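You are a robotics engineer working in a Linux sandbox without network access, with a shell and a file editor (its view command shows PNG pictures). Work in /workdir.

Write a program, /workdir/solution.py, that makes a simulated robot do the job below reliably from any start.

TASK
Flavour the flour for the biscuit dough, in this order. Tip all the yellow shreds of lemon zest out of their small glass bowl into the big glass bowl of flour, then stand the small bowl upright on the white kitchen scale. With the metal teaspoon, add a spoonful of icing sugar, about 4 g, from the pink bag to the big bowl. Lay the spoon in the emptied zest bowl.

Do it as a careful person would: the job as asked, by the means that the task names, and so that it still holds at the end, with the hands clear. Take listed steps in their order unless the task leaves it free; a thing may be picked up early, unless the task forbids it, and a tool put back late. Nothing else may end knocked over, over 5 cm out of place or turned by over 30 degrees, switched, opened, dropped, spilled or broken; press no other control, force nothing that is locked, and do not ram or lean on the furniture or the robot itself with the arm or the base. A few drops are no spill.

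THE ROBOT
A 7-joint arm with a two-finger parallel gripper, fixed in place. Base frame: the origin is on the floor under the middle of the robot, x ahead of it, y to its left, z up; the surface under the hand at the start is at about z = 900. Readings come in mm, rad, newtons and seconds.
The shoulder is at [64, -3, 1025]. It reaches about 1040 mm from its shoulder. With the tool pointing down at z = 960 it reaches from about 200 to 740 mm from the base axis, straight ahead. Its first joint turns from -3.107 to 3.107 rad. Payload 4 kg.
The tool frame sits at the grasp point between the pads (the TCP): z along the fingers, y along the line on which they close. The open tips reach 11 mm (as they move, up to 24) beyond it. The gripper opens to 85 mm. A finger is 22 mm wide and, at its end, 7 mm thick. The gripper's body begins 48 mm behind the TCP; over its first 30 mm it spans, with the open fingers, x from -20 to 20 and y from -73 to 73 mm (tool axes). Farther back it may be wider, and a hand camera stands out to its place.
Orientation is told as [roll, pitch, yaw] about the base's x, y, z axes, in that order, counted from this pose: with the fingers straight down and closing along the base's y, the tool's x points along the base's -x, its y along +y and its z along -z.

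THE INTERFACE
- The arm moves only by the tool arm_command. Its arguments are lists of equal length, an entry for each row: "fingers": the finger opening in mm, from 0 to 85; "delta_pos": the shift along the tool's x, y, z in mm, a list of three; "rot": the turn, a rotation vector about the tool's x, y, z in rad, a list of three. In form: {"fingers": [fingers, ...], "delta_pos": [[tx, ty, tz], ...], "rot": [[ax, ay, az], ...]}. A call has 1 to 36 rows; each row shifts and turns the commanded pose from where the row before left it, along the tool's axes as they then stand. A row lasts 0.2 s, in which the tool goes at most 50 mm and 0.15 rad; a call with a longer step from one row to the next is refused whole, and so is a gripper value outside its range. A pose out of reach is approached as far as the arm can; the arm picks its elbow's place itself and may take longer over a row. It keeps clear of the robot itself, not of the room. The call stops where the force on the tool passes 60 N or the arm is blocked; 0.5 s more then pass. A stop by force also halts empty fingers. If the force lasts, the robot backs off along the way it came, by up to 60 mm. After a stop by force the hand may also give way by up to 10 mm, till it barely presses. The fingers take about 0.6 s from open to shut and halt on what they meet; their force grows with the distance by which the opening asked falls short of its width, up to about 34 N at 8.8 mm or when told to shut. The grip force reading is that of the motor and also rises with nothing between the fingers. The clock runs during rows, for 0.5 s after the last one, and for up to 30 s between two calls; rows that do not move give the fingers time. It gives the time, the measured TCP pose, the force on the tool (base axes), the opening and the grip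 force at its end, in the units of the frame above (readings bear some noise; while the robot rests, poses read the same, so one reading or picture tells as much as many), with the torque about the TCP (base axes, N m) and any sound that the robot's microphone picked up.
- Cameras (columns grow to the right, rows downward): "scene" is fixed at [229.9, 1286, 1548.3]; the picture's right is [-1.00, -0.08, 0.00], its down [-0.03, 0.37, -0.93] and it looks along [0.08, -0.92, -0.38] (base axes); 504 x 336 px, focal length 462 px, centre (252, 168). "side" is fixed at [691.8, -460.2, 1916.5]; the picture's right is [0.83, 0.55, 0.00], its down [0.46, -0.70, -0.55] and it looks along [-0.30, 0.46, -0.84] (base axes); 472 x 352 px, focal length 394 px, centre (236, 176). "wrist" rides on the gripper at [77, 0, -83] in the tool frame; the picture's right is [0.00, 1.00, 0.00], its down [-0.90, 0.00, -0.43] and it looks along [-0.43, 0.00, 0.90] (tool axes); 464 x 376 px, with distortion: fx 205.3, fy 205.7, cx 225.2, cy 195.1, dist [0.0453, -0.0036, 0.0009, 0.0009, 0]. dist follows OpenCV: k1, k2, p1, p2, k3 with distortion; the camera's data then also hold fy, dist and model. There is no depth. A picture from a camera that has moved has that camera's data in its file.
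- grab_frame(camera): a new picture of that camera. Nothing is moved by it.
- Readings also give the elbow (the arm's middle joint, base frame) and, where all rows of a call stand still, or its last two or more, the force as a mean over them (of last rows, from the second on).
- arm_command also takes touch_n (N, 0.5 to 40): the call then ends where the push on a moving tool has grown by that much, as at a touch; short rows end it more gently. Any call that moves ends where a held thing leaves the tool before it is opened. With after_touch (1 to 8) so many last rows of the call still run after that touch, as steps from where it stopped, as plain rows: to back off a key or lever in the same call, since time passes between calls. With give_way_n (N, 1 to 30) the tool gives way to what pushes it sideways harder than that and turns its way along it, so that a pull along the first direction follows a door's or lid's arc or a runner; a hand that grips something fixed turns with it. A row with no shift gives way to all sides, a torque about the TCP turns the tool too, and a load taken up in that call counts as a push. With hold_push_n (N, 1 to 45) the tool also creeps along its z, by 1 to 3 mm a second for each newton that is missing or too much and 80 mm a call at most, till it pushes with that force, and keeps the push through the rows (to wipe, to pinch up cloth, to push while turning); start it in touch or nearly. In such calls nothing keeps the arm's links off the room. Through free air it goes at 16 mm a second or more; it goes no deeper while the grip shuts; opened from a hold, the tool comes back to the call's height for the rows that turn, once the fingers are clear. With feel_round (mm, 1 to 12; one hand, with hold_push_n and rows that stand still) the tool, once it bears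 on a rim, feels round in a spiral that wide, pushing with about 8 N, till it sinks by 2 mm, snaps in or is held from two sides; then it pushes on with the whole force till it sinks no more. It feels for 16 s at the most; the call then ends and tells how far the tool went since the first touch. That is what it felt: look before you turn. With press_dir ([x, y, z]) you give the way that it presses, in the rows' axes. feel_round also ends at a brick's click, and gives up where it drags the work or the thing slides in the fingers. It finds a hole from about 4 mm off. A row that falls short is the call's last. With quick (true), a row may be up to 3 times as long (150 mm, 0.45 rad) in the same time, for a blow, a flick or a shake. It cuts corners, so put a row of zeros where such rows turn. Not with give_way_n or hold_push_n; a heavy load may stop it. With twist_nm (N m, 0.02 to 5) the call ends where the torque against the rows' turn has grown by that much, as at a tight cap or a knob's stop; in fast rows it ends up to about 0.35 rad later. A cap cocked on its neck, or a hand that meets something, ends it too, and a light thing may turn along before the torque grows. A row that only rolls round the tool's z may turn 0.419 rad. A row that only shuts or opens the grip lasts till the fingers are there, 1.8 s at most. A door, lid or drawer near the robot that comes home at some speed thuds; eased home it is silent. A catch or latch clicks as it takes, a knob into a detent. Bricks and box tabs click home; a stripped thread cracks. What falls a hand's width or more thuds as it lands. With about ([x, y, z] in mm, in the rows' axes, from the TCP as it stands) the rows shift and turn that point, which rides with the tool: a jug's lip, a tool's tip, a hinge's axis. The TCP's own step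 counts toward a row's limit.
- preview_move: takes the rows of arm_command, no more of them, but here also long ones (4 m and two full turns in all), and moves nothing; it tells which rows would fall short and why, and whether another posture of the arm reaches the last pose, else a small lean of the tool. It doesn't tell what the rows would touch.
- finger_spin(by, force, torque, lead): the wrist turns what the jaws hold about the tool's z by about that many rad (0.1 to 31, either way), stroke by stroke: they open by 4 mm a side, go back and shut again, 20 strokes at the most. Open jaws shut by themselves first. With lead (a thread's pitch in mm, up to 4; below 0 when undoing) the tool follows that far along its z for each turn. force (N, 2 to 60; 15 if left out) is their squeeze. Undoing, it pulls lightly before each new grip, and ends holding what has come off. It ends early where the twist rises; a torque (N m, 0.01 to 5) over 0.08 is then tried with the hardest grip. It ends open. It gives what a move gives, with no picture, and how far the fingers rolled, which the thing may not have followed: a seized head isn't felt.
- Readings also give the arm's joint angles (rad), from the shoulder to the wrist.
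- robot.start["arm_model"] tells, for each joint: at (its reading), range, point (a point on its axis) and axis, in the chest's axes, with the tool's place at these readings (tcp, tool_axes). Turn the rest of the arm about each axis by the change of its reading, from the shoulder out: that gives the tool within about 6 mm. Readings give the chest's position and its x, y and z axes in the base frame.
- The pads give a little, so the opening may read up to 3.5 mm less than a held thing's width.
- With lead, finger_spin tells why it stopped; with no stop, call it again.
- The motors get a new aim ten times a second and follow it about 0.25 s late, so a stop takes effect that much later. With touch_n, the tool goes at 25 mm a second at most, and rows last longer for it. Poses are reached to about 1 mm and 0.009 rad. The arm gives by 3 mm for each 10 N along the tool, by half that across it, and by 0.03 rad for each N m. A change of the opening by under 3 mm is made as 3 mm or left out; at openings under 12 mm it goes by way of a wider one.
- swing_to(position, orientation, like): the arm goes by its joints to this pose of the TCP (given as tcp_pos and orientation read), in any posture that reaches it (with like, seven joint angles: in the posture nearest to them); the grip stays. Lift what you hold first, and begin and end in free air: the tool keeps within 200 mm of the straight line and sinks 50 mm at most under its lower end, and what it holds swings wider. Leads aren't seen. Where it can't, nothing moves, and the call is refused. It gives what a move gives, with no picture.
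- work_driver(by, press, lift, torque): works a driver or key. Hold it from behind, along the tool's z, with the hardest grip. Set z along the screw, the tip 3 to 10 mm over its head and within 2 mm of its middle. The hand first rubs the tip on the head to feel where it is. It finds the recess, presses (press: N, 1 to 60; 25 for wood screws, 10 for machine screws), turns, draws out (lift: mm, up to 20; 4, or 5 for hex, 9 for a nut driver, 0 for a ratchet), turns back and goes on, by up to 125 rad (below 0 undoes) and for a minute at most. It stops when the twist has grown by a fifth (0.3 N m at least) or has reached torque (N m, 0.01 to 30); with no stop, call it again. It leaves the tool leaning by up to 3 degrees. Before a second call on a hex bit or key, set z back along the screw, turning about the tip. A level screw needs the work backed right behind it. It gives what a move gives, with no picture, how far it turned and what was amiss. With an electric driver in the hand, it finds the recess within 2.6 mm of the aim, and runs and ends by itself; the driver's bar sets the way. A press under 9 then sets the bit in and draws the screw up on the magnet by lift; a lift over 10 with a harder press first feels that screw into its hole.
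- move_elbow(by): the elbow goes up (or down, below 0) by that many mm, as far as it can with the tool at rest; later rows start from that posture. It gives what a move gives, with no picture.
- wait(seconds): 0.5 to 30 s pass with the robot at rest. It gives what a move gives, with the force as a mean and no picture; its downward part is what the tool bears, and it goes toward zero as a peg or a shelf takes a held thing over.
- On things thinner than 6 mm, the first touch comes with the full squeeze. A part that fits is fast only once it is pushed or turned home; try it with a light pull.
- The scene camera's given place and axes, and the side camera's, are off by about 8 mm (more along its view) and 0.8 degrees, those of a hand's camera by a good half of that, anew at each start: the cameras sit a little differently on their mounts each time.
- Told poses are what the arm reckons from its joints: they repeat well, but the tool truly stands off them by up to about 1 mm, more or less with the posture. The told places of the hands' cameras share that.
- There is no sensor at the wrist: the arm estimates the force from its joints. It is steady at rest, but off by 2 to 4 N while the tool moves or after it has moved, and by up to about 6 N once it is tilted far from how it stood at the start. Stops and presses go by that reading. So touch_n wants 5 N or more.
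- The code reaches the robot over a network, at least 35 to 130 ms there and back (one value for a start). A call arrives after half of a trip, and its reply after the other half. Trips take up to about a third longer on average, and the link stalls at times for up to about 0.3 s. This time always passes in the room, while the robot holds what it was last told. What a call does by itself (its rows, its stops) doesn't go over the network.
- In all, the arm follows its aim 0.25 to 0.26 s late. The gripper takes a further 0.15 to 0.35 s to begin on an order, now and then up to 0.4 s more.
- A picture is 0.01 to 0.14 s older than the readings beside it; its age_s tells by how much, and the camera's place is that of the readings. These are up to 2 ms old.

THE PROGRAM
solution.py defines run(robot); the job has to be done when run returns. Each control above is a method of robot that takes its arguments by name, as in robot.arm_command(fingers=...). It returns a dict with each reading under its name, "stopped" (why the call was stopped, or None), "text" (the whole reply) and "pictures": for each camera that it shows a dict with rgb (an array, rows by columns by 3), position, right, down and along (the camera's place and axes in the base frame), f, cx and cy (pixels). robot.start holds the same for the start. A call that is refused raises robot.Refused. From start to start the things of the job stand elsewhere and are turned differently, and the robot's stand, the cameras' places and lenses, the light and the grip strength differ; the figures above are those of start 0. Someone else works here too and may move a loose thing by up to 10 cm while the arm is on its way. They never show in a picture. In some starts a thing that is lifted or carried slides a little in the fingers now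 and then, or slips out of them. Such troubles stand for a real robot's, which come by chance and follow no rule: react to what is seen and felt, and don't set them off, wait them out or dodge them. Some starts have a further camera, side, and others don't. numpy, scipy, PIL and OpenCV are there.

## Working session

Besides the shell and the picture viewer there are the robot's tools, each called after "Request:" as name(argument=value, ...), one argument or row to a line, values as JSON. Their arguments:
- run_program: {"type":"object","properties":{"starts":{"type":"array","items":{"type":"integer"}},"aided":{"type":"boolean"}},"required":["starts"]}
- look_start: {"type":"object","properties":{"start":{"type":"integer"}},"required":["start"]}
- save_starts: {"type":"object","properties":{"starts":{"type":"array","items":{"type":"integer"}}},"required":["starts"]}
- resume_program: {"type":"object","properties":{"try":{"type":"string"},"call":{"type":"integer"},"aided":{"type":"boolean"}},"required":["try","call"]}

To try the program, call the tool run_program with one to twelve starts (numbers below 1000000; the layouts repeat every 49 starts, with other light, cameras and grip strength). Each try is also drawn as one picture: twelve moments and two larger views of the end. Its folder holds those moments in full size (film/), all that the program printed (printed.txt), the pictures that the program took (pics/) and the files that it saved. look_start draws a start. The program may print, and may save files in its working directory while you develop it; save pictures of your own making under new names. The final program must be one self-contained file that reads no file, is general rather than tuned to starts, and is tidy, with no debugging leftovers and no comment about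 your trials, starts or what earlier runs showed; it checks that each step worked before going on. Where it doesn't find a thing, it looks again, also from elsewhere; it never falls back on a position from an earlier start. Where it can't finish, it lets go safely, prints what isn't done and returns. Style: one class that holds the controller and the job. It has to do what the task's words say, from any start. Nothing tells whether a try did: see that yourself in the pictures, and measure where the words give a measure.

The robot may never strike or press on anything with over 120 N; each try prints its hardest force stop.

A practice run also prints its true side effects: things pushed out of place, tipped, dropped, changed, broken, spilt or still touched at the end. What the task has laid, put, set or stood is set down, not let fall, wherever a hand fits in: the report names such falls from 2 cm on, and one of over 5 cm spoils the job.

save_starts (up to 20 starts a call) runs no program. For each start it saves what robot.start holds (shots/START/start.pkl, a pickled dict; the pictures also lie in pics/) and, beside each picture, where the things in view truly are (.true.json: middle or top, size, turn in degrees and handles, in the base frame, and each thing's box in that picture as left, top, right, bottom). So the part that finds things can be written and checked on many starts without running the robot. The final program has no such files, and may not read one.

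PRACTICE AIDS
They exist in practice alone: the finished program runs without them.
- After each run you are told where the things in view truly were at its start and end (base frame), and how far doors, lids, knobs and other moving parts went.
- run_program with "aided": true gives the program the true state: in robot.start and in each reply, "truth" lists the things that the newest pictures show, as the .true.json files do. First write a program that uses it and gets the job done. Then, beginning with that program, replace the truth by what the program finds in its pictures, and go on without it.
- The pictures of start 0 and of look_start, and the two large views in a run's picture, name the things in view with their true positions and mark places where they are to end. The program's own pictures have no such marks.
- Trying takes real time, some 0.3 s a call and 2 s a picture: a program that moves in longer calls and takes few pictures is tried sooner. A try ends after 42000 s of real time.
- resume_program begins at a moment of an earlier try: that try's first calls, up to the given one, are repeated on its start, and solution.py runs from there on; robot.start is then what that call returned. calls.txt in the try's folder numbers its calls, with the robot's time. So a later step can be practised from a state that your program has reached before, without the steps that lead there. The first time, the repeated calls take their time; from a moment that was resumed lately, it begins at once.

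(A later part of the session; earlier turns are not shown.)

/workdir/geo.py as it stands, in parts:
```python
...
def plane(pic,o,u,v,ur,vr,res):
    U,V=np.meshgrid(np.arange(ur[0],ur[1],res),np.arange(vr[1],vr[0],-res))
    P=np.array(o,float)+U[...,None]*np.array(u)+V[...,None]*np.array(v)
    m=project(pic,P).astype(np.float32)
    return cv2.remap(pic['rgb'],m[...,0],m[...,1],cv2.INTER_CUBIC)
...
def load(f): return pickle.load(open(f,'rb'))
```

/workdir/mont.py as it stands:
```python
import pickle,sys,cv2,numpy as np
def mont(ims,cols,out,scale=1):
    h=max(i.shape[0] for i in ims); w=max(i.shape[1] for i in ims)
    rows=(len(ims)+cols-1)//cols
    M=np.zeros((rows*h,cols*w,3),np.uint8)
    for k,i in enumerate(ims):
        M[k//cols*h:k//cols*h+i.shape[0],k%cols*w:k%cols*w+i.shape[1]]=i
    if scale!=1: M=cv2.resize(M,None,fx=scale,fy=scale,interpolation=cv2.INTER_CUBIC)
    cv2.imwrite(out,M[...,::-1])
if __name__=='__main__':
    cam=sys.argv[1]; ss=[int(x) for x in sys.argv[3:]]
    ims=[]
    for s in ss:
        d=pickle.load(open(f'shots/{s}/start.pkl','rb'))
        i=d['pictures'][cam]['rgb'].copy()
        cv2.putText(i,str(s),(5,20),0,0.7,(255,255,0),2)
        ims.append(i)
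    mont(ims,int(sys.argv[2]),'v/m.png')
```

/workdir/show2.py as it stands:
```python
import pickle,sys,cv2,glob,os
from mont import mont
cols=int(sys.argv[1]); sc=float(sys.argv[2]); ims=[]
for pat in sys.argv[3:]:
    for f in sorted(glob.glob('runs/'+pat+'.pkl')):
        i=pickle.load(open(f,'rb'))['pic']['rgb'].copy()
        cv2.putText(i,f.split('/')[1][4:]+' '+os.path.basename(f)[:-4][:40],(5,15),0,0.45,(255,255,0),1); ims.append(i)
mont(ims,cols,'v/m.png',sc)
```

Request:
run_program(
  starts=[13,15,19,25,26,28],
  aided=true,
)

```text
start 13: the program ran to its end; ended at 315 s after 161 calls; force stops 0; side effects: none; picture: runs/020_start13/film.png
truly, at the start (base frame, mm): zest bowl middle [399.0, 180.0, 933.0], turned -137.0 degrees; glass mixing bowl middle [480.0, -130.0, 959.0], turned -90.0 degrees; kitchen scale pan top [653.0, 106.0, 918.0], turned -87.0 degrees; teaspoon middle [456.0, 368.0, 907.0], turned 116.0 degrees; bag of icing sugar middle [404.0, -341.0, 969.0], turned -130.0 degrees
truly, at the end (base frame, mm): zest bowl middle [656.0, 108.0, 951.0], turned 152.0 degrees; glass mixing bowl middle [480.0, -130.0, 959.0], turned -90.0 degrees; kitchen scale pan top [653.0, 106.0, 918.0], turned -87.0 degrees; teaspoon middle [663.0, 120.0, 960.0], turned -116.0 degrees; bag of icing sugar middle [404.0, -341.0, 969.0], turned -130.0 degrees; kitchen scale middle [635.0, 105.0, 909.0], turned -87.0 degrees; kitchen scale tare button middle [552.0, 45.0, 919.0], slid to -0.0 (shut 0.0, open 2.0); pastry brush middle [650.0, 310.0, 906.0], turned -2.0 degrees; icing bowl middle [855.0, 195.0, 927.0], turned -90.0 degrees; filling bowl middle [850.0, 50.0, 927.0], turned -90.0 degrees; ring biscuit middle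 [798.0, 390.0, 909.0], turned -5.0 degrees; round biscuit middle [840.0, 366.0, 909.0], turned -90.0 degrees; biscuit dough middle [600.0, 450.0, 912.0]; lid middle [1030.0, 185.0, 1145.0], turned -80.0 degrees; ring biscuit middle [798.0, 439.0, 909.0], turned -22.0 degrees; biscuit plate middle [840.0, 415.0, 912.0], turned -90.0 degrees
truly, parts that move: kitchen scale tare button slides from 0 (shut) to 2 (open) mm: -0 at the start, -0 to -0 on the way, -0 at the end; top baking unit drawer slides from 0 (shut) to 475 (open) mm: 0 at the start, 0 to 0 on the way, 0 at the end; cooker front left knob turns from 180 (shut) to 0 (open) degrees: 180 at the start, 180 to 180 on the way, 180 at the end
locate big {'name': 'glass mixing bowl', 'centre': [480.0, -130.0, 959.0], 'size': [261.0, 261.0, 118.0], 'yaw': -90.0, 'tilt': 0, 'foot_top_z': [900.0, 1018.0]}
locate scale {'name': 'kitchen scale pan', 'top': [653.0, 106.0, 918.0], 'size': [146.0, 140.0], 'yaw': -87.0}
locate bowl {'name': 'zest bowl', 'centre': [399.0, 180.0, 933.0], 'size': [150.0, 150.0, 65.0], 'yaw': -137.0, 'tilt': 0, 'foot_top_z': [900.0, 965.0]}
locate bowl {'name': 'zest bowl', 'centre': [656.0, 108.0, 951.0], 'size': [150.0, 150.0, 65.0], 'yaw': 152.0, 'tilt': 0, 'foot_top_z': [918.0, 983.0]}
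locate big {'name': 'glass mixing bowl', 'centre': [480.0, -130.0, 959.0], 'size': [261.0, 261.0, 118.0], 'yaw': -90.0, 'tilt': 0, 'foot_top_z': [900.0, 1018.0]}
locate bag {'name': 'bag of icing sugar', 'centre': [404.0, -341.0, 969.0], 'size': [91.0, 64.0, 138.0], 'yaw': -130.0, 'tilt': 0, 'foot_top_z': [900.0, 1038.0]}
locate spoon {'name': 'teaspoon', 'centre': [456.0, 368.0, 907.0], 'size': [140.0, 29.0, 14.0], 'yaw': 116.0, 'tilt': 0, 'foot_top_z': [900.0, 914.0], 'handles': [[465.0, 351.0, 907.0]]}
EXTRA dip 76.0
EXTRA dip 77.0
EXTRA dip 82.0
locate bowl {'name': 'zest bowl', 'centre': [656.0, 108.0, 951.0], 'size': [150.0, 150.0, 65.0], 'yaw': 152.0, 'tilt': 0, 'foot_top_z': [918.0, 983.0]}
Done.

start 15: the program ran to its end; ended at 315 s after 156 calls; force stops 0; side effects: none; picture: runs/020_start15/film.png
truly, at the start (base frame, mm): zest bowl middle [346.0, 145.0, 933.0], turned -99.0 degrees; glass mixing bowl middle [480.0, -130.0, 959.0], turned -90.0 degrees; kitchen scale pan top [653.0, 106.0, 918.0], turned -87.0 degrees; teaspoon middle [392.0, 320.0, 907.0], turned -138.0 degrees; bag of icing sugar middle [429.0, -320.0, 969.0], turned 166.0 degrees; kitchen scale tare button middle [552.0, 45.0, 919.0], slid to -0.0 (shut 0.0, open 2.0)
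truly, at the end (base frame, mm): zest bowl middle [656.0, 107.0, 951.0], turned 174.0 degrees; glass mixing bowl middle [480.0, -130.0, 959.0], turned -90.0 degrees; kitchen scale pan top [653.0, 106.0, 918.0], turned -87.0 degrees; teaspoon middle [662.0, 120.0, 960.0], turned -120.0 degrees; bag of icing sugar middle [429.0, -320.0, 969.0], turned 166.0 degrees; kitchen scale middle [635.0, 105.0, 909.0], turned -87.0 degrees; kitchen scale tare button middle [552.0, 45.0, 919.0], slid to -0.0 (shut 0.0, open 2.0); pastry brush middle [650.0, 310.0, 906.0], turned -2.0 degrees; icing bowl middle [855.0, 195.0, 927.0], turned -90.0 degrees; filling bowl middle [850.0, 50.0, 927.0], turned -90.0 degrees; ring biscuit middle [798.0, 390.0, 909.0], turned -5.0 degrees; round biscuit middle [840.0, 366.0, 909.0], turned -90.0 degrees; biscuit dough middle [600.0, 450.0, 912.0]; lid middle [1030.0, 185.0, 1145.0], turned -80.0 degrees; ring biscuit middle [798.0, 439.0, 909.0], turned -22.0 degrees; biscuit plate middle [840.0, 415.0, 912.0], turned -90.0 degrees
truly, parts that move: kitchen scale tare button slides from 0 (shut) to 2 (open) mm: -0 at the start, -0 to -0 on the way, -0 at the end; top baking unit drawer slides from 0 (shut) to 475 (open) mm: 0 at the start, 0 to 0 on the way, 0 at the end; cooker front left knob turns from 180 (shut) to 0 (open) degrees: 180 at the start, 180 to 180 on the way, 180 at the end
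locate big {'name': 'glass mixing bowl', 'centre': [480.0, -130.0, 959.0], 'size': [261.0, 261.0, 118.0], 'yaw': -90.0, 'tilt': 0, 'foot_top_z': [900.0, 1018.0]}
locate scale {'name': 'kitchen scale pan', 'top': [653.0, 106.0, 918.0], 'size': [146.0, 140.0], 'yaw': -87.0}
locate bowl {'name': 'zest bowl', 'centre': [346.0, 145.0, 933.0], 'size': [150.0, 150.0, 65.0], 'yaw': -99.0, 'tilt': 0, 'foot_top_z': [900.0, 965.0]}
locate bowl {'name': 'zest bowl', 'centre': [656.0, 107.0, 951.0], 'size': [150.0, 150.0, 65.0], 'yaw': 174.0, 'tilt': 0, 'foot_top_z': [918.0, 983.0]}
locate big {'name': 'glass mixing bowl', 'centre': [480.0, -130.0, 959.0], 'size': [261.0, 261.0, 118.0], 'yaw': -90.0, 'tilt': 0, 'foot_top_z': [900.0, 1018.0]}
locate bag {'name': 'bag of icing sugar', 'centre': [429.0, -320.0, 969.0], 'size': [91.0, 64.0, 138.0], 'yaw': 166.0, 'tilt': 0, 'foot_top_z': [900.0, 1038.0]}
locate spoon {'name': 'teaspoon', 'centre': [392.0, 320.0, 907.0], 'size': [140.0, 29.0, 14.0], 'yaw': -138.0, 'tilt': 0, 'foot_top_z': [900.0, 914.0], 'handles': [[406.0, 333.0, 907.0]]}
EXTRA dip 81.0
EXTRA dip 79.0
EXTRA dip 81.0
locate bowl {'name': 'zest bowl', 'centre': [656.0, 107.0, 951.0], 'size': [150.0, 150.0, 65.0], 'yaw': 174.0, 'tilt': 0, 'foot_top_z': [918.0, 983.0]}
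Done.

start 19: the program ran to its end; ended at 335 s after 164 calls; force stops 0; side effects: none; picture: runs/020_start19/film.png
truly, at the start (base frame, mm): zest bowl middle [333.0, 157.0, 933.0], turned 178.0 degrees; glass mixing bowl middle [480.0, -80.0, 959.0], turned -90.0 degrees; kitchen scale pan top [653.0, 156.0, 918.0], turned -87.0 degrees; teaspoon middle [451.0, 461.0, 907.0], turned 122.0 degrees; bag of icing sugar middle [308.0, -286.0, 969.0], turned 4.0 degrees; kitchen scale tare button middle [552.0, 95.0, 919.0], slid to -0.0 (shut 0.0, open 2.0); kitchen scale middle [635.0, 155.0, 909.0], turned -87.0 degrees
truly, at the end (base frame, mm): zest bowl middle [654.0, 159.0, 951.0], turned 121.0 degrees; glass mixing bowl middle [480.0, -80.0, 959.0], turned -90.0 degrees; kitchen scale pan top [653.0, 156.0, 918.0], turned -87.0 degrees; teaspoon middle [655.0, 174.0, 960.0], turned -110.0 degrees; bag of icing sugar middle [308.0, -286.0, 969.0], turned 4.0 degrees; kitchen scale middle [635.0, 155.0, 909.0], turned -87.0 degrees; kitchen scale tare button middle [552.0, 95.0, 919.0], slid to -0.0 (shut 0.0, open 2.0); pastry brush middle [650.0, 360.0, 906.0], turned -2.0 degrees; icing bowl middle [855.0, 245.0, 927.0], turned -90.0 degrees; filling bowl middle [850.0, 100.0, 927.0], turned -90.0 degrees; ring biscuit middle [798.0, 440.0, 909.0], turned -5.0 degrees; round biscuit middle [840.0, 416.0, 909.0], turned -90.0 degrees; biscuit dough middle [600.0, 500.0, 912.0]; lid middle [1030.0, 235.0, 1145.0], turned -80.0 degrees; ring biscuit middle [798.0, 489.0, 909.0], turned -22.0 degrees; biscuit plate middle [840.0, 465.0, 912.0], turned -90.0 degrees
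truly, parts that move: kitchen scale tare button slides from 0 (shut) to 2 (open) mm: -0 at the start, -0 to -0 on the way, -0 at the end; top baking unit drawer slides from 0 (shut) to 475 (open) mm: 0 at the start, 0 to 0 on the way, 0 at the end; cooker front left knob turns from 180 (shut) to 0 (open) degrees: 180 at the start, 180 to 180 on the way, 180 at the end
locate big {'name': 'glass mixing bowl', 'centre': [480.0, -80.0, 959.0], 'size': [261.0, 261.0, 118.0], 'yaw': -90.0, 'tilt': 0, 'foot_top_z': [900.0, 1018.0]}
locate scale {'name': 'kitchen scale pan', 'top': [653.0, 156.0, 918.0], 'size': [146.0, 140.0], 'yaw': -87.0}
locate bowl {'name': 'zest bowl', 'centre': [333.0, 157.0, 933.0], 'size': [150.0, 150.0, 65.0], 'yaw': 178.0, 'tilt': 0, 'foot_top_z': [900.0, 965.0]}
locate bowl {'name': 'zest bowl', 'centre': [654.0, 159.0, 951.0], 'size': [150.0, 150.0, 65.0], 'yaw': 121.0, 'tilt': 0, 'foot_top_z': [918.0, 983.0]}
locate big {'name': 'glass mixing bowl', 'centre': [480.0, -80.0, 959.0], 'size': [261.0, 261.0, 118.0], 'yaw': -90.0, 'tilt': 0, 'foot_top_z': [900.0, 1018.0]}
locate bag {'name': 'bag of icing sugar', 'centre': [308.0, -286.0, 969.0], 'size': [91.0, 64.0, 138.0], 'yaw': 4.0, 'tilt': 0, 'foot_top_z': [900.0, 1038.0]}
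locate spoon {'name': 'teaspoon', 'centre': [451.0, 461.0, 907.0], 'size': [140.0, 29.0, 14.0], 'yaw': 122.0, 'tilt': 0, 'foot_top_z': [900.0, 914.0], 'handles': [[461.0, 444.0, 907.0]]}
EXTRA dip 73.0
EXTRA dip 73.0
EXTRA dip 80.0
locate bowl {'name': 'zest bowl', 'centre': [654.0, 159.0, 951.0], 'size': [150.0, 150.0, 65.0], 'yaw': 121.0, 'tilt': 0, 'foot_top_z': [918.0, 983.0]}
Done.

start 25: the program ran to its end; ended at 385 s after 182 calls; force stops 0; side effects: none; picture: runs/020_start25/film.png
truly, at the start (base frame, mm): zest bowl middle [373.0, 103.0, 933.0], turned -174.0 degrees; glass mixing bowl middle [480.0, -130.0, 959.0], turned -90.0 degrees; kitchen scale pan top [653.0, 106.0, 918.0], turned -87.0 degrees; teaspoon middle [401.0, 497.0, 907.0], turned -108.0 degrees; bag of icing sugar middle [389.0, -359.0, 969.0], turned -109.0 degrees
truly, at the end (base frame, mm): zest bowl middle [654.0, 109.0, 951.0], turned 144.0 degrees; glass mixing bowl middle [480.0, -130.0, 959.0], turned -90.0 degrees; kitchen scale pan top [653.0, 106.0, 918.0], turned -87.0 degrees; teaspoon middle [669.0, 100.0, 959.0], turned 135.0 degrees; bag of icing sugar middle [389.0, -359.0, 969.0], turned -109.0 degrees; kitchen scale middle [635.0, 105.0, 909.0], turned -87.0 degrees; kitchen scale tare button middle [552.0, 45.0, 919.0], slid to -0.0 (shut 0.0, open 2.0); filling bowl middle [850.0, 50.0, 927.0], turned -90.0 degrees; icing bowl middle [855.0, 195.0, 927.0], turned -90.0 degrees; pastry brush middle [650.0, 310.0, 906.0], turned -2.0 degrees; lid middle [1030.0, 185.0, 1145.0], turned -80.0 degrees; open bag of flour middle [1025.0, 50.0, 994.0], turned -96.0 degrees; ring biscuit middle [798.0, 390.0, 909.0], turned -5.0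 degrees; round biscuit middle [840.0, 366.0, 909.0], turned -90.0 degrees; amaretto bottle middle [1030.0, 185.0, 1026.0], turned -80.0 degrees; biscuit dough middle [600.0, 450.0, 912.0]
truly, parts that move: kitchen scale tare button slides from 0 (shut) to 2 (open) mm: -0 at the start, -0 to -0 on the way, -0 at the end; top baking unit drawer slides from 0 (shut) to 475 (open) mm: 0 at the start, 0 to 0 on the way, 0 at the end; cooker front left knob turns from 180 (shut) to 0 (open) degrees: 180 at the start, 180 to 180 on the way, 180 at the end; cooker back left knob turns from 180 (shut) to 0 (open) degrees: 180 at the start, 180 to 180 on the way, 180 at the end; second baking unit drawer slides from 0 (shut) to 475 (open) mm: 0 at the start, 0 to 0 on the way, 0 at the end
locate big {'name': 'glass mixing bowl', 'centre': [480.0, -130.0, 959.0], 'size': [261.0, 261.0, 118.0], 'yaw': -90.0, 'tilt': 0, 'foot_top_z': [900.0, 1018.0]}
locate scale {'name': 'kitchen scale pan', 'top': [653.0, 106.0, 918.0], 'size': [146.0, 140.0], 'yaw': -87.0}
locate bowl {'name': 'zest bowl', 'centre': [373.0, 103.0, 933.0], 'size': [150.0, 150.0, 65.0], 'yaw': -174.0, 'tilt': 0, 'foot_top_z': [900.0, 965.0]}
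locate bowl {'name': 'zest bowl', 'centre': [654.0, 109.0, 951.0], 'size': [150.0, 150.0, 65.0], 'yaw': 144.0, 'tilt': 0, 'foot_top_z': [918.0, 983.0]}
locate big {'name': 'glass mixing bowl', 'centre': [480.0, -130.0, 959.0], 'size': [261.0, 261.0, 118.0], 'yaw': -90.0, 'tilt': 0, 'foot_top_z': [900.0, 1018.0]}
locate bag {'name': 'bag of icing sugar', 'centre': [389.0, -359.0, 969.0], 'size': [91.0, 64.0, 138.0], 'yaw': -109.0, 'tilt': 0, 'foot_top_z': [900.0, 1038.0]}
locate spoon {'name': 'teaspoon', 'centre': [401.0, 497.0, 907.0], 'size': [140.0, 29.0, 14.0], 'yaw': -108.0, 'tilt': 0, 'foot_top_z': [900.0, 914.0], 'handles': [[407.0, 515.0, 907.0]]}
MOVED spoon 59.552734674384304 {'name': 'teaspoon', 'centre': [337.0, 487.0, 907.0], 'size': [140.0, 29.0, 14.0], 'yaw': -101.0, 'tilt': 13, 'foot_top_z': [897.0, 918.0], 'handles': [[341.0, 506.0, 907.0]]}
Setback: spoon has moved
locate big {'name': 'glass mixing bowl', 'centre': [480.0, -130.0, 959.0], 'size': [261.0, 261.0, 118.0], 'yaw': -90.0, 'tilt': 0, 'foot_top_z': [900.0, 1018.0]}
locate bag {'name': 'bag of icing sugar', 'centre': [389.0, -359.0, 969.0], 'size': [91.0, 64.0, 138.0], 'yaw': -109.0, 'tilt': 0, 'foot_top_z': [900.0, 1038.0]}
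locate spoon {'name': 'teaspoon', 'centre': [337.0, 487.0, 907.0], 'size': [140.0, 29.0, 14.0], 'yaw': -101.0, 'tilt': 13, 'foot_top_z': [897.0, 918.0], 'handles': [[341.0, 506.0, 907.0]]}
EXTRA dip 82.0
EXTRA dip 75.0
EXTRA dip 81.0
locate bowl {'name': 'zest bowl', 'centre': [654.0, 109.0, 951.0], 'size': [150.0, 150.0, 65.0], 'yaw': 144.0, 'tilt': 0, 'foot_top_z': [918.0, 983.0]}
Done.

start 26: the program ran to its end; ended at 275 s after 130 calls; force stops 0; side effects: teaspoon is still touched; picture: runs/020_start26/film.png
truly, at the start (base frame, mm): zest bowl middle [322.0, 157.0, 933.0], turned -92.0 degrees; glass mixing bowl middle [480.0, -130.0, 959.0], turned -90.0 degrees; kitchen scale pan top [653.0, 106.0, 918.0], turned -87.0 degrees; teaspoon middle [384.0, 365.0, 907.0], turned -101.0 degrees; bag of icing sugar middle [416.0, -335.0, 969.0], turned 118.0 degrees; kitchen scale tare button middle [552.0, 45.0, 919.0], slid to -0.0 (shut 0.0, open 2.0)
truly, at the end (base frame, mm): zest bowl middle [674.0, 130.0, 951.0], turned -175.0 degrees; glass mixing bowl middle [480.0, -130.0, 959.0], turned -90.0 degrees; kitchen scale pan top [653.0, 106.0, 918.0], turned -87.0 degrees; teaspoon middle [435.0, -365.0, 1105.0], turned 107.0 degrees; bag of icing sugar middle [416.0, -335.0, 969.0], turned 118.0 degrees; whisk middle [589.0, -403.0, 922.0], turned 62.0 degrees; butter chunk middle [762.0, -406.0, 921.0]; butter chunk middle [757.0, -467.0, 920.0]; top baking unit drawer middle [484.0, -238.0, 771.0], slid to 0.0 (shut 0.0, open 475.0); butter chunk middle [797.0, -441.0, 917.0]; cooker front left knob middle [480.0, -648.0, 807.0], turned to 180.0 degrees (shut 180.0, open 0.0); butter plate middle [800.0, -441.0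, 912.0], turned -90.0 degrees; butter chunk middle [815.0, -395.0, 922.0]; butter chunk middle [817.0, -484.0, 918.0]; butter chunk middle [835.0, -438.0, 917.0]
truly, parts that move: kitchen scale tare button slides from 0 (shut) to 2 (open) mm: -0 at the start, -0 to -0 on the way, -0 at the end; top baking unit drawer slides from 0 (shut) to 475 (open) mm: 0 at the start, 0 to 0 on the way, 0 at the end; right baking cupboard door turns from 0 (shut) to 108 (open) degrees: 0 at the start, 0 to 0 on the way, 0 at the end; cooker front left knob turns from 180 (shut) to 0 (open) degrees: 180 at the start, 180 to 180 on the way, 180 at the end
locate big {'name': 'glass mixing bowl', 'centre': [480.0, -130.0, 959.0], 'size': [261.0, 261.0, 118.0], 'yaw': -90.0, 'tilt': 0, 'foot_top_z': [900.0, 1018.0]}
locate scale {'name': 'kitchen scale pan', 'top': [653.0, 106.0, 918.0], 'size': [146.0, 140.0], 'yaw': -87.0}
locate bowl {'name': 'zest bowl', 'centre': [322.0, 157.0, 933.0], 'size': [150.0, 150.0, 65.0], 'yaw': -92.0, 'tilt': 0, 'foot_top_z': [900.0, 965.0]}
locate bowl {'name': 'zest bowl', 'centre': [674.0, 130.0, 951.0], 'size': [150.0, 150.0, 65.0], 'yaw': -175.0, 'tilt': 0, 'foot_top_z': [918.0, 983.0]}
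locate big {'name': 'glass mixing bowl', 'centre': [480.0, -130.0, 959.0], 'size': [261.0, 261.0, 118.0], 'yaw': -90.0, 'tilt': 0, 'foot_top_z': [900.0, 1018.0]}
locate bag {'name': 'bag of icing sugar', 'centre': [416.0, -335.0, 969.0], 'size': [91.0, 64.0, 138.0], 'yaw': 118.0, 'tilt': 0, 'foot_top_z': [900.0, 1038.0]}
locate spoon {'name': 'teaspoon', 'centre': [384.0, 365.0, 907.0], 'size': [140.0, 29.0, 14.0], 'yaw': -101.0, 'tilt': 0, 'foot_top_z': [900.0, 914.0], 'handles': [[388.0, 384.0, 907.0]]}
Setback: stopped in row 6: the held thing left the tool; the commanded pose is now the measured one
locate big {'name': 'glass mixing bowl', 'centre': [480.0, -130.0, 959.0], 'size': [261.0, 261.0, 118.0], 'yaw': -90.0, 'tilt': 0, 'foot_top_z': [900.0, 1018.0]}
locate bag {'name': 'bag of icing sugar', 'centre': [416.0, -335.0, 969.0], 'size': [91.0, 64.0, 138.0], 'yaw': 118.0, 'tilt': 0, 'foot_top_z': [900.0, 1038.0]}
locate spoon {'name': 'teaspoon', 'centre': [397.0, 421.0, 907.0], 'size': [140.0, 29.0, 14.0], 'yaw': -102.0, 'tilt': 13, 'foot_top_z': [897.0, 918.0], 'handles': [[401.0, 440.0, 907.0]]}
EXTRA dip 78.0
124 swing_to REFUSED it found no way there; nothing moved [-0.05  0.29  0.1   1.18 -0.47  1.59  1.36] lay_spoon/extra/lcd/look_from/begin/swing
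EXTRA dip 75.0
SLID [ 2.  -3.  -3.3] 77.11459155902617 w 2.9
Setback: the spoon has slid too far in the fingers
Setback: the arm has no way to do that
Setback: the arm has no way to do that
Setback: the arm has no way to do that
Setback: the arm has no way to do that
Setback: the arm has no way to do that
Setback: the arm has no way to do that
Setback: the arm has no way to do that
Setback: the arm has no way to do that
Setback: the arm has no way to do that
Setback: the arm has no way to do that
The hand could not be freed: the arm has no way to do that
Not done: lay the spoon in the bowl

start 28: the program ran to its end; ended at 298 s after 173 calls; force stops 0; side effects: none; picture: runs/020_start28/film.png
truly, at the start (base frame, mm): zest bowl middle [330.0, 105.0, 933.0], turned 3.0 degrees; glass mixing bowl middle [480.0, -130.0, 959.0], turned -90.0 degrees; kitchen scale pan top [653.0, 106.0, 918.0], turned -87.0 degrees; teaspoon middle [388.0, 428.0, 907.0], turned 20.0 degrees; bag of icing sugar middle [403.0, -337.0, 969.0], turned -172.0 degrees
truly, at the end (base frame, mm): zest bowl middle [656.0, 107.0, 951.0], turned -84.0 degrees; glass mixing bowl middle [480.0, -130.0, 959.0], turned -90.0 degrees; kitchen scale pan top [653.0, 106.0, 918.0], turned -87.0 degrees; teaspoon middle [665.0, 121.0, 959.0], turned -120.0 degrees; bag of icing sugar middle [403.0, -337.0, 969.0], turned -172.0 degrees; kitchen scale middle [635.0, 105.0, 909.0], turned -87.0 degrees; kitchen scale tare button middle [552.0, 45.0, 919.0], slid to -0.0 (shut 0.0, open 2.0); pastry brush middle [651.0, 318.0, 906.0], turned -9.0 degrees; icing bowl middle [855.0, 195.0, 927.0], turned -90.0 degrees; filling bowl middle [850.0, 50.0, 927.0],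 turned -90.0 degrees; ring biscuit middle [798.0, 390.0, 909.0], turned -5.0 degrees; round biscuit middle [840.0, 366.0, 909.0], turned -90.0 degrees; biscuit dough middle [600.0, 450.0, 912.0]; ring biscuit middle [798.0, 439.0, 909.0], turned -22.0 degrees; biscuit plate middle [840.0, 415.0, 912.0], turned -90.0 degrees; round biscuit middle [882.0, 390.0, 909.0], turned -74.0 degrees
truly, parts that move: kitchen scale tare button slides from 0 (shut) to 2 (open) mm: -0 at the start, -0 to -0 on the way, -0 at the end; cooker front left knob turns from 180 (shut) to 0 (open) degrees: 180 at the start, 180 to 180 on the way, 180 at the end
locate big {'name': 'glass mixing bowl', 'centre': [480.0, -130.0, 959.0], 'size': [261.0, 261.0, 118.0], 'yaw': -90.0, 'tilt': 0, 'foot_top_z': [900.0, 1018.0]}
locate scale {'name': 'kitchen scale pan', 'top': [653.0, 106.0, 918.0], 'size': [146.0, 140.0], 'yaw': -87.0}
locate bowl {'name': 'zest bowl', 'centre': [330.0, 105.0, 933.0], 'size': [150.0, 150.0, 65.0], 'yaw': 3.0, 'tilt': 0, 'foot_top_z': [900.0, 965.0]}
locate bowl {'name': 'zest bowl', 'centre': [656.0, 107.0, 951.0], 'size': [150.0, 150.0, 65.0], 'yaw': -84.0, 'tilt': 0, 'foot_top_z': [918.0, 983.0]}
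locate big {'name': 'glass mixing bowl', 'centre': [480.0, -130.0, 959.0], 'size': [261.0, 261.0, 118.0], 'yaw': -90.0, 'tilt': 0, 'foot_top_z': [900.0, 1018.0]}
locate bag {'name': 'bag of icing sugar', 'centre': [403.0, -337.0, 969.0], 'size': [91.0, 64.0, 138.0], 'yaw': -172.0, 'tilt': 0, 'foot_top_z': [900.0, 1038.0]}
locate spoon {'name': 'teaspoon', 'centre': [388.0, 428.0, 907.0], 'size': [140.0, 29.0, 14.0], 'yaw': 20.0, 'tilt': 0, 'foot_top_z': [900.0, 914.0], 'handles': [[370.0, 421.0, 907.0]]}
EXTRA dip 85.0
SLID [-7.7  0.3 -0.2] 1.0563299677416396 w 7.6
EXTRA dip 79.0
SLID [-11.8  -0.4  -3.2] 7.146881402033069 w 6.7
Setback: the spoon has slid too far in the fingers
locate bowl {'name': 'zest bowl', 'centre': [656.0, 107.0, 951.0], 'size': [150.0, 150.0, 65.0], 'yaw': -84.0, 'tilt': 0, 'foot_top_z': [918.0, 983.0]}
locate spoon {'name': 'teaspoon', 'centre': [330.0, 110.0, 907.0], 'size': [140.0, 29.0, 14.0], 'yaw': -74.0, 'tilt': 5, 'foot_top_z': [899.0, 915.0], 'handles': [[324.0, 129.0, 907.0]]}
Setback: the held thing left the tool; the commanded pose is now the measured one
locate bowl {'name': 'zest bowl', 'centre': [656.0, 107.0, 951.0], 'size': [150.0, 150.0, 65.0], 'yaw': -84.0, 'tilt': 0, 'foot_top_z': [918.0, 983.0]}
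locate spoon {'name': 'teaspoon', 'centre': [544.0, 256.0, 907.0], 'size': [140.0, 29.0, 14.0], 'yaw': -100.0, 'tilt': 5, 'foot_top_z': [899.0, 915.0], 'handles': [[547.0, 275.0, 907.0]]}
locate bowl {'name': 'zest bowl', 'centre': [656.0, 107.0, 951.0], 'size': [150.0, 150.0, 65.0], 'yaw': -84.0, 'tilt': 0, 'foot_top_z': [918.0, 983.0]}
Done.
```

```bash
cd /workdir && for s in 26 28; do echo == $s; grep -E "w [0-9]\.[0-9] " runs/020_start$s/log.txt | sed -E 's/q \[[^]]*\]//; s/F \[[^]]*\]//' | awk '{w=$0; sub(/.* w /,"",w); split(w,a," "); if (a[1]!=p || /stopped|left/) print; p=a[1]}' | cut -c1-170; done
```

```text
== 26
25 arm_c t50 [273. 108. 958.]  w 6.0     tip_zest/take_bowl/fingers/move
28 arm_c t57 [ 392. -185. 1115.]  w 4.7     tip_zest/move
33 arm_c t74 [ 393. -186. 1115.]  w 4.4     tip_zest/move
37 arm_c t84 [604. 155. 991.]  w 4.4   stopped in row 12: the force on the tool changed by as much   stand_bowl/set_bowl_down/move
63 arm_c t134 [390. 397. 926.]  w 8.3     add_sugar/take_spoon/fingers/move
66 arm_c t139 [ 390.  398. 1106.]  w 0.0   stopped in row 6: the held thing left the tool; the commande  add_sugar/scoop/begin/rise/move
85 arm_c t171 [404. 454. 926.]  w 8.1     add_sugar/take_spoon/fingers/move
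98 arm_c t208 [ 446. -390. 1091.]  w 2.9     add_sugar/scoop/move
== 28
24 arm_c t36 [269.  71. 958.]  w 6.3     tip_zest/take_bowl/fingers/move
25 arm_c t38 [269.  70. 972.]  w 6.1     tip_zest/take_bowl/move
36 arm_c t71 [618. 166. 976.]  w 6.1   stopped in row 19: the force on the tool changed by as much   stand_bowl/set_bowl_down/move
63 arm_c t114 [357. 417. 926.]  w 8.0     add_sugar/take_spoon/fingers/move
78 arm_c t144 [ 553. -120. 1101.]  w 7.6     add_sugar/move
93 arm_c t170 [ 458. -329. 1089.]  w 7.1     lay_spoon/extra/scoop/move
101 arm_c t189 [ 691.  148. 1200.]  w 6.7     extra/lcd/look_from/begin/rise/move
112 arm_c t211 [326. 121. 927.]  w 6.7   stopped in row 13: the force on the tool changed by as much   free_hand/set_spoon_down/move
133 arm_c t242 [321. 142. 926.]  w 8.0     lay_spoon/lay_spoon/take_spoon/fingers/move
137 swing t248 [ 516.  186. 1222.]  w 0.0  like [ 0.09  0.51 -0.    0.79 -0.27  1.45 -2.18] the held thing left the tool; the commanded pose is now the   lay_spoon/lay_sp
155 arm_c t273 [550. 288. 926.]  w 8.0     lay_spoon/lay_spoon/take_spoon/fingers/move
```

```bash
cd /workdir && ls runs/020_start26 | tr '\n' ' '; python show2.py 5 0.8 '020_start26/0[6-9]*' '020_start26/1*'
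```

```text
002_survey.look_from.pkl 004_survey.look_from.pkl 006_survey.look_from.pkl 008_tip_zest.locate.look_from=big.pkl 011_tip_zest.locate.look_from=scale.pkl 015_tip_zest.take_bowl.locate.look_from=bowl.pkl 021_tip_zest.take_bowl.confirm.recheck=bowl.pkl 024_tip_zest.take_bowl.confirm.recheck=bowl.pkl 029_tip_zest.recheck=big.pkl 035_stand_bowl.recheck=scale.pkl 044_stand_bowl.locate.look_from=bowl.pkl 047_add_sugar.locate.look_from=big.pkl 049_add_sugar.locate.look_from=bag.pkl 053_add_sugar.take_spoon.locate.look_from=spoon.pkl 058_add_sugar.take_spoon.confirm.recheck=spoon.pkl 062_add_sugar.take_spoon.confirm.recheck=spoon.pkl 065_add_sugar.take_spoon.gauge_spoon.pkl 069_add_sugar.locate.look_from=big.pkl 071_add_sugar.locate.look_from=bag.pkl 075_add_sugar.take_spoon.locate.look_from=spoon.pkl 080_add_sugar.take_spoon.confirm.recheck=spoon.pkl 084_add_sugar.take_spoon.confirm.recheck=spoon.pkl 087_add_sugar.take_spoon.gauge_spoon.pkl 092_add_sugar.scoop.confirm.recheck=bag.pkl 093_add_sugar.scoop.gauge_spoon.pkl 095_add_sugar.scoop.pkl 099_add_sugar.scoop.pkl 101_add_sugar.recheck=big.pkl 105_add_sugar.pkl 109_lay_spoon.extra.scoop.confirm.recheck=bag.pkl 110_lay_spoon.extra.scoop.gauge_spoon.pkl 112_lay_spoon.extra.scoop.pkl 116_lay_spoon.extra.scoop.pkl 126_lay_spoon.extra.lcd.look_from=lcd.pkl 129_lay_spoon.extra.scoop.confirm.recheck=bag.pkl 130_lay_spoon.extra.scoop.gauge_spoon.pkl calls.txt film film.png log.txt pics printed.txt solution.py 
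```

View /workdir/v/m.png

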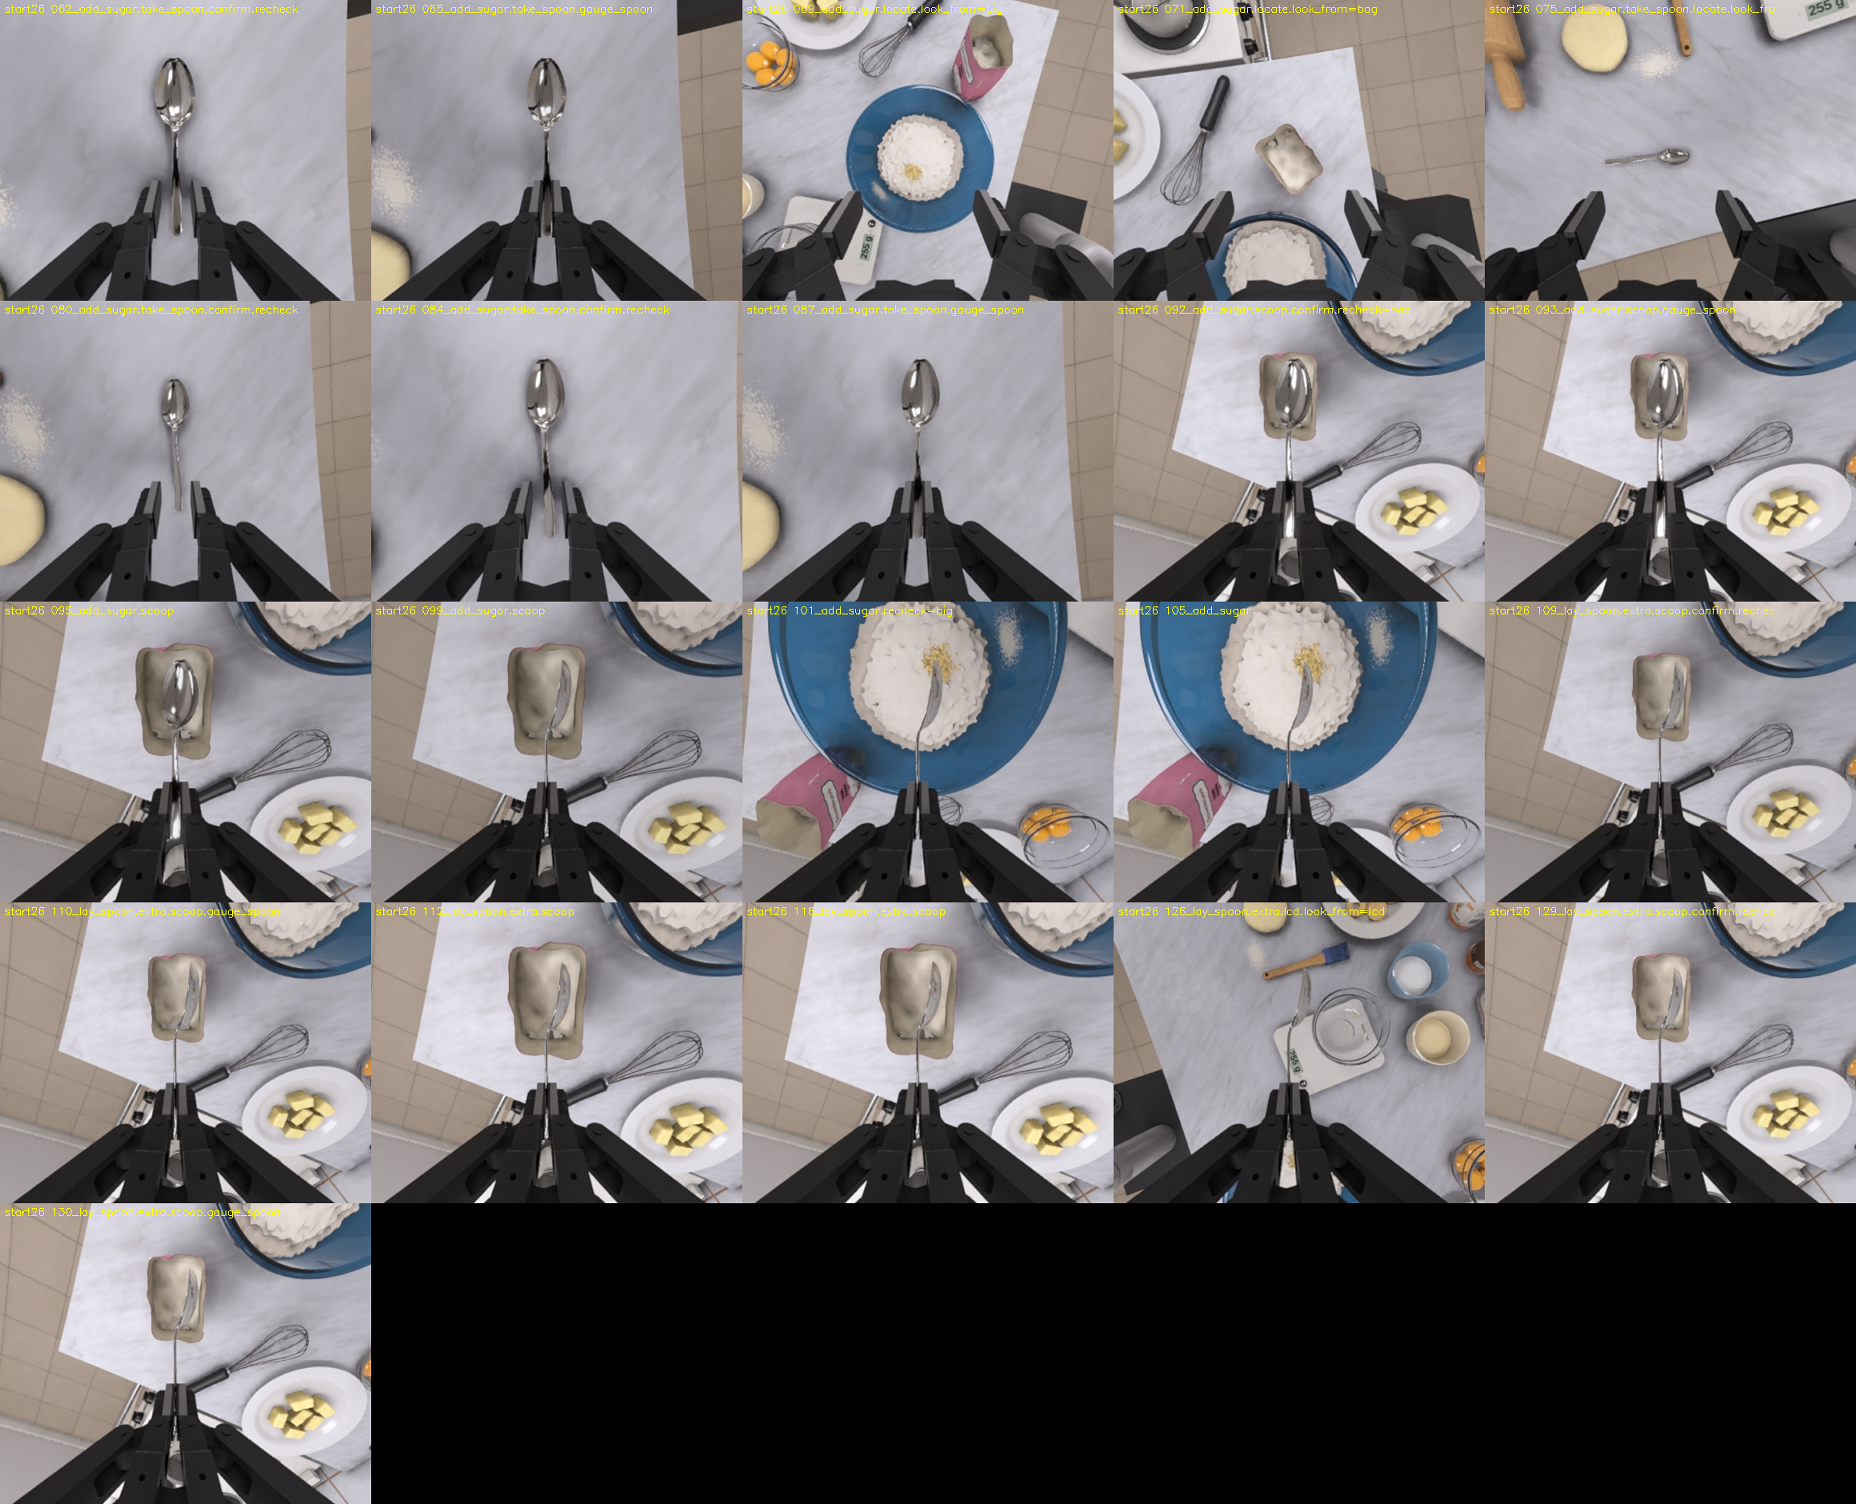

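```bash
cd /workdir && cat > sug.py <<'EOF'
import pickle,glob,sys,cv2,numpy as np,re
from mont import mont
from geo import *
ims=[]
for d in sys.argv[1:]:
    fs=sorted(glob.glob(f'runs/{d}/*.pkl'))
    sc=[f for f in fs if f.endswith('scoop.pkl')]
    lcd=[f for f in fs if f.endswith('=lcd.pkl')]
    row=[]
    for f in sc[1::2]:
        i=cv2.resize(load(f)['pic']['rgb'][25:175,160:270],None,fx=2,fy=2,interpolation=cv2.INTER_CUBIC)
        cv2.putText(i,d[4:]+' '+f.split('/')[2][:3],(5,15),0,0.45,(255,255,0),1); row.append(i)
    row+= [np.zeros_like(row[0])]*(4-len(row))
    for f in lcd:
        D=load(f); t=[x for x in D['truth'] if x['name']=='kitchen scale pan'][0]['top']
        i=plane(D['pic'],np.array(t)+[-101,0,0],[0,-1,0],[1,0,0],(-55,55),(-30,120),0.5); row.append(i)
    row+= [np.zeros_like(row[0])]*(7-len(row)); ims+=row
mont(ims,7,'v/m.png',1)
EOF
python sug.py 020_start13 020_start15 020_start19 020_start25 020_start28
```

```text
(no output)
```

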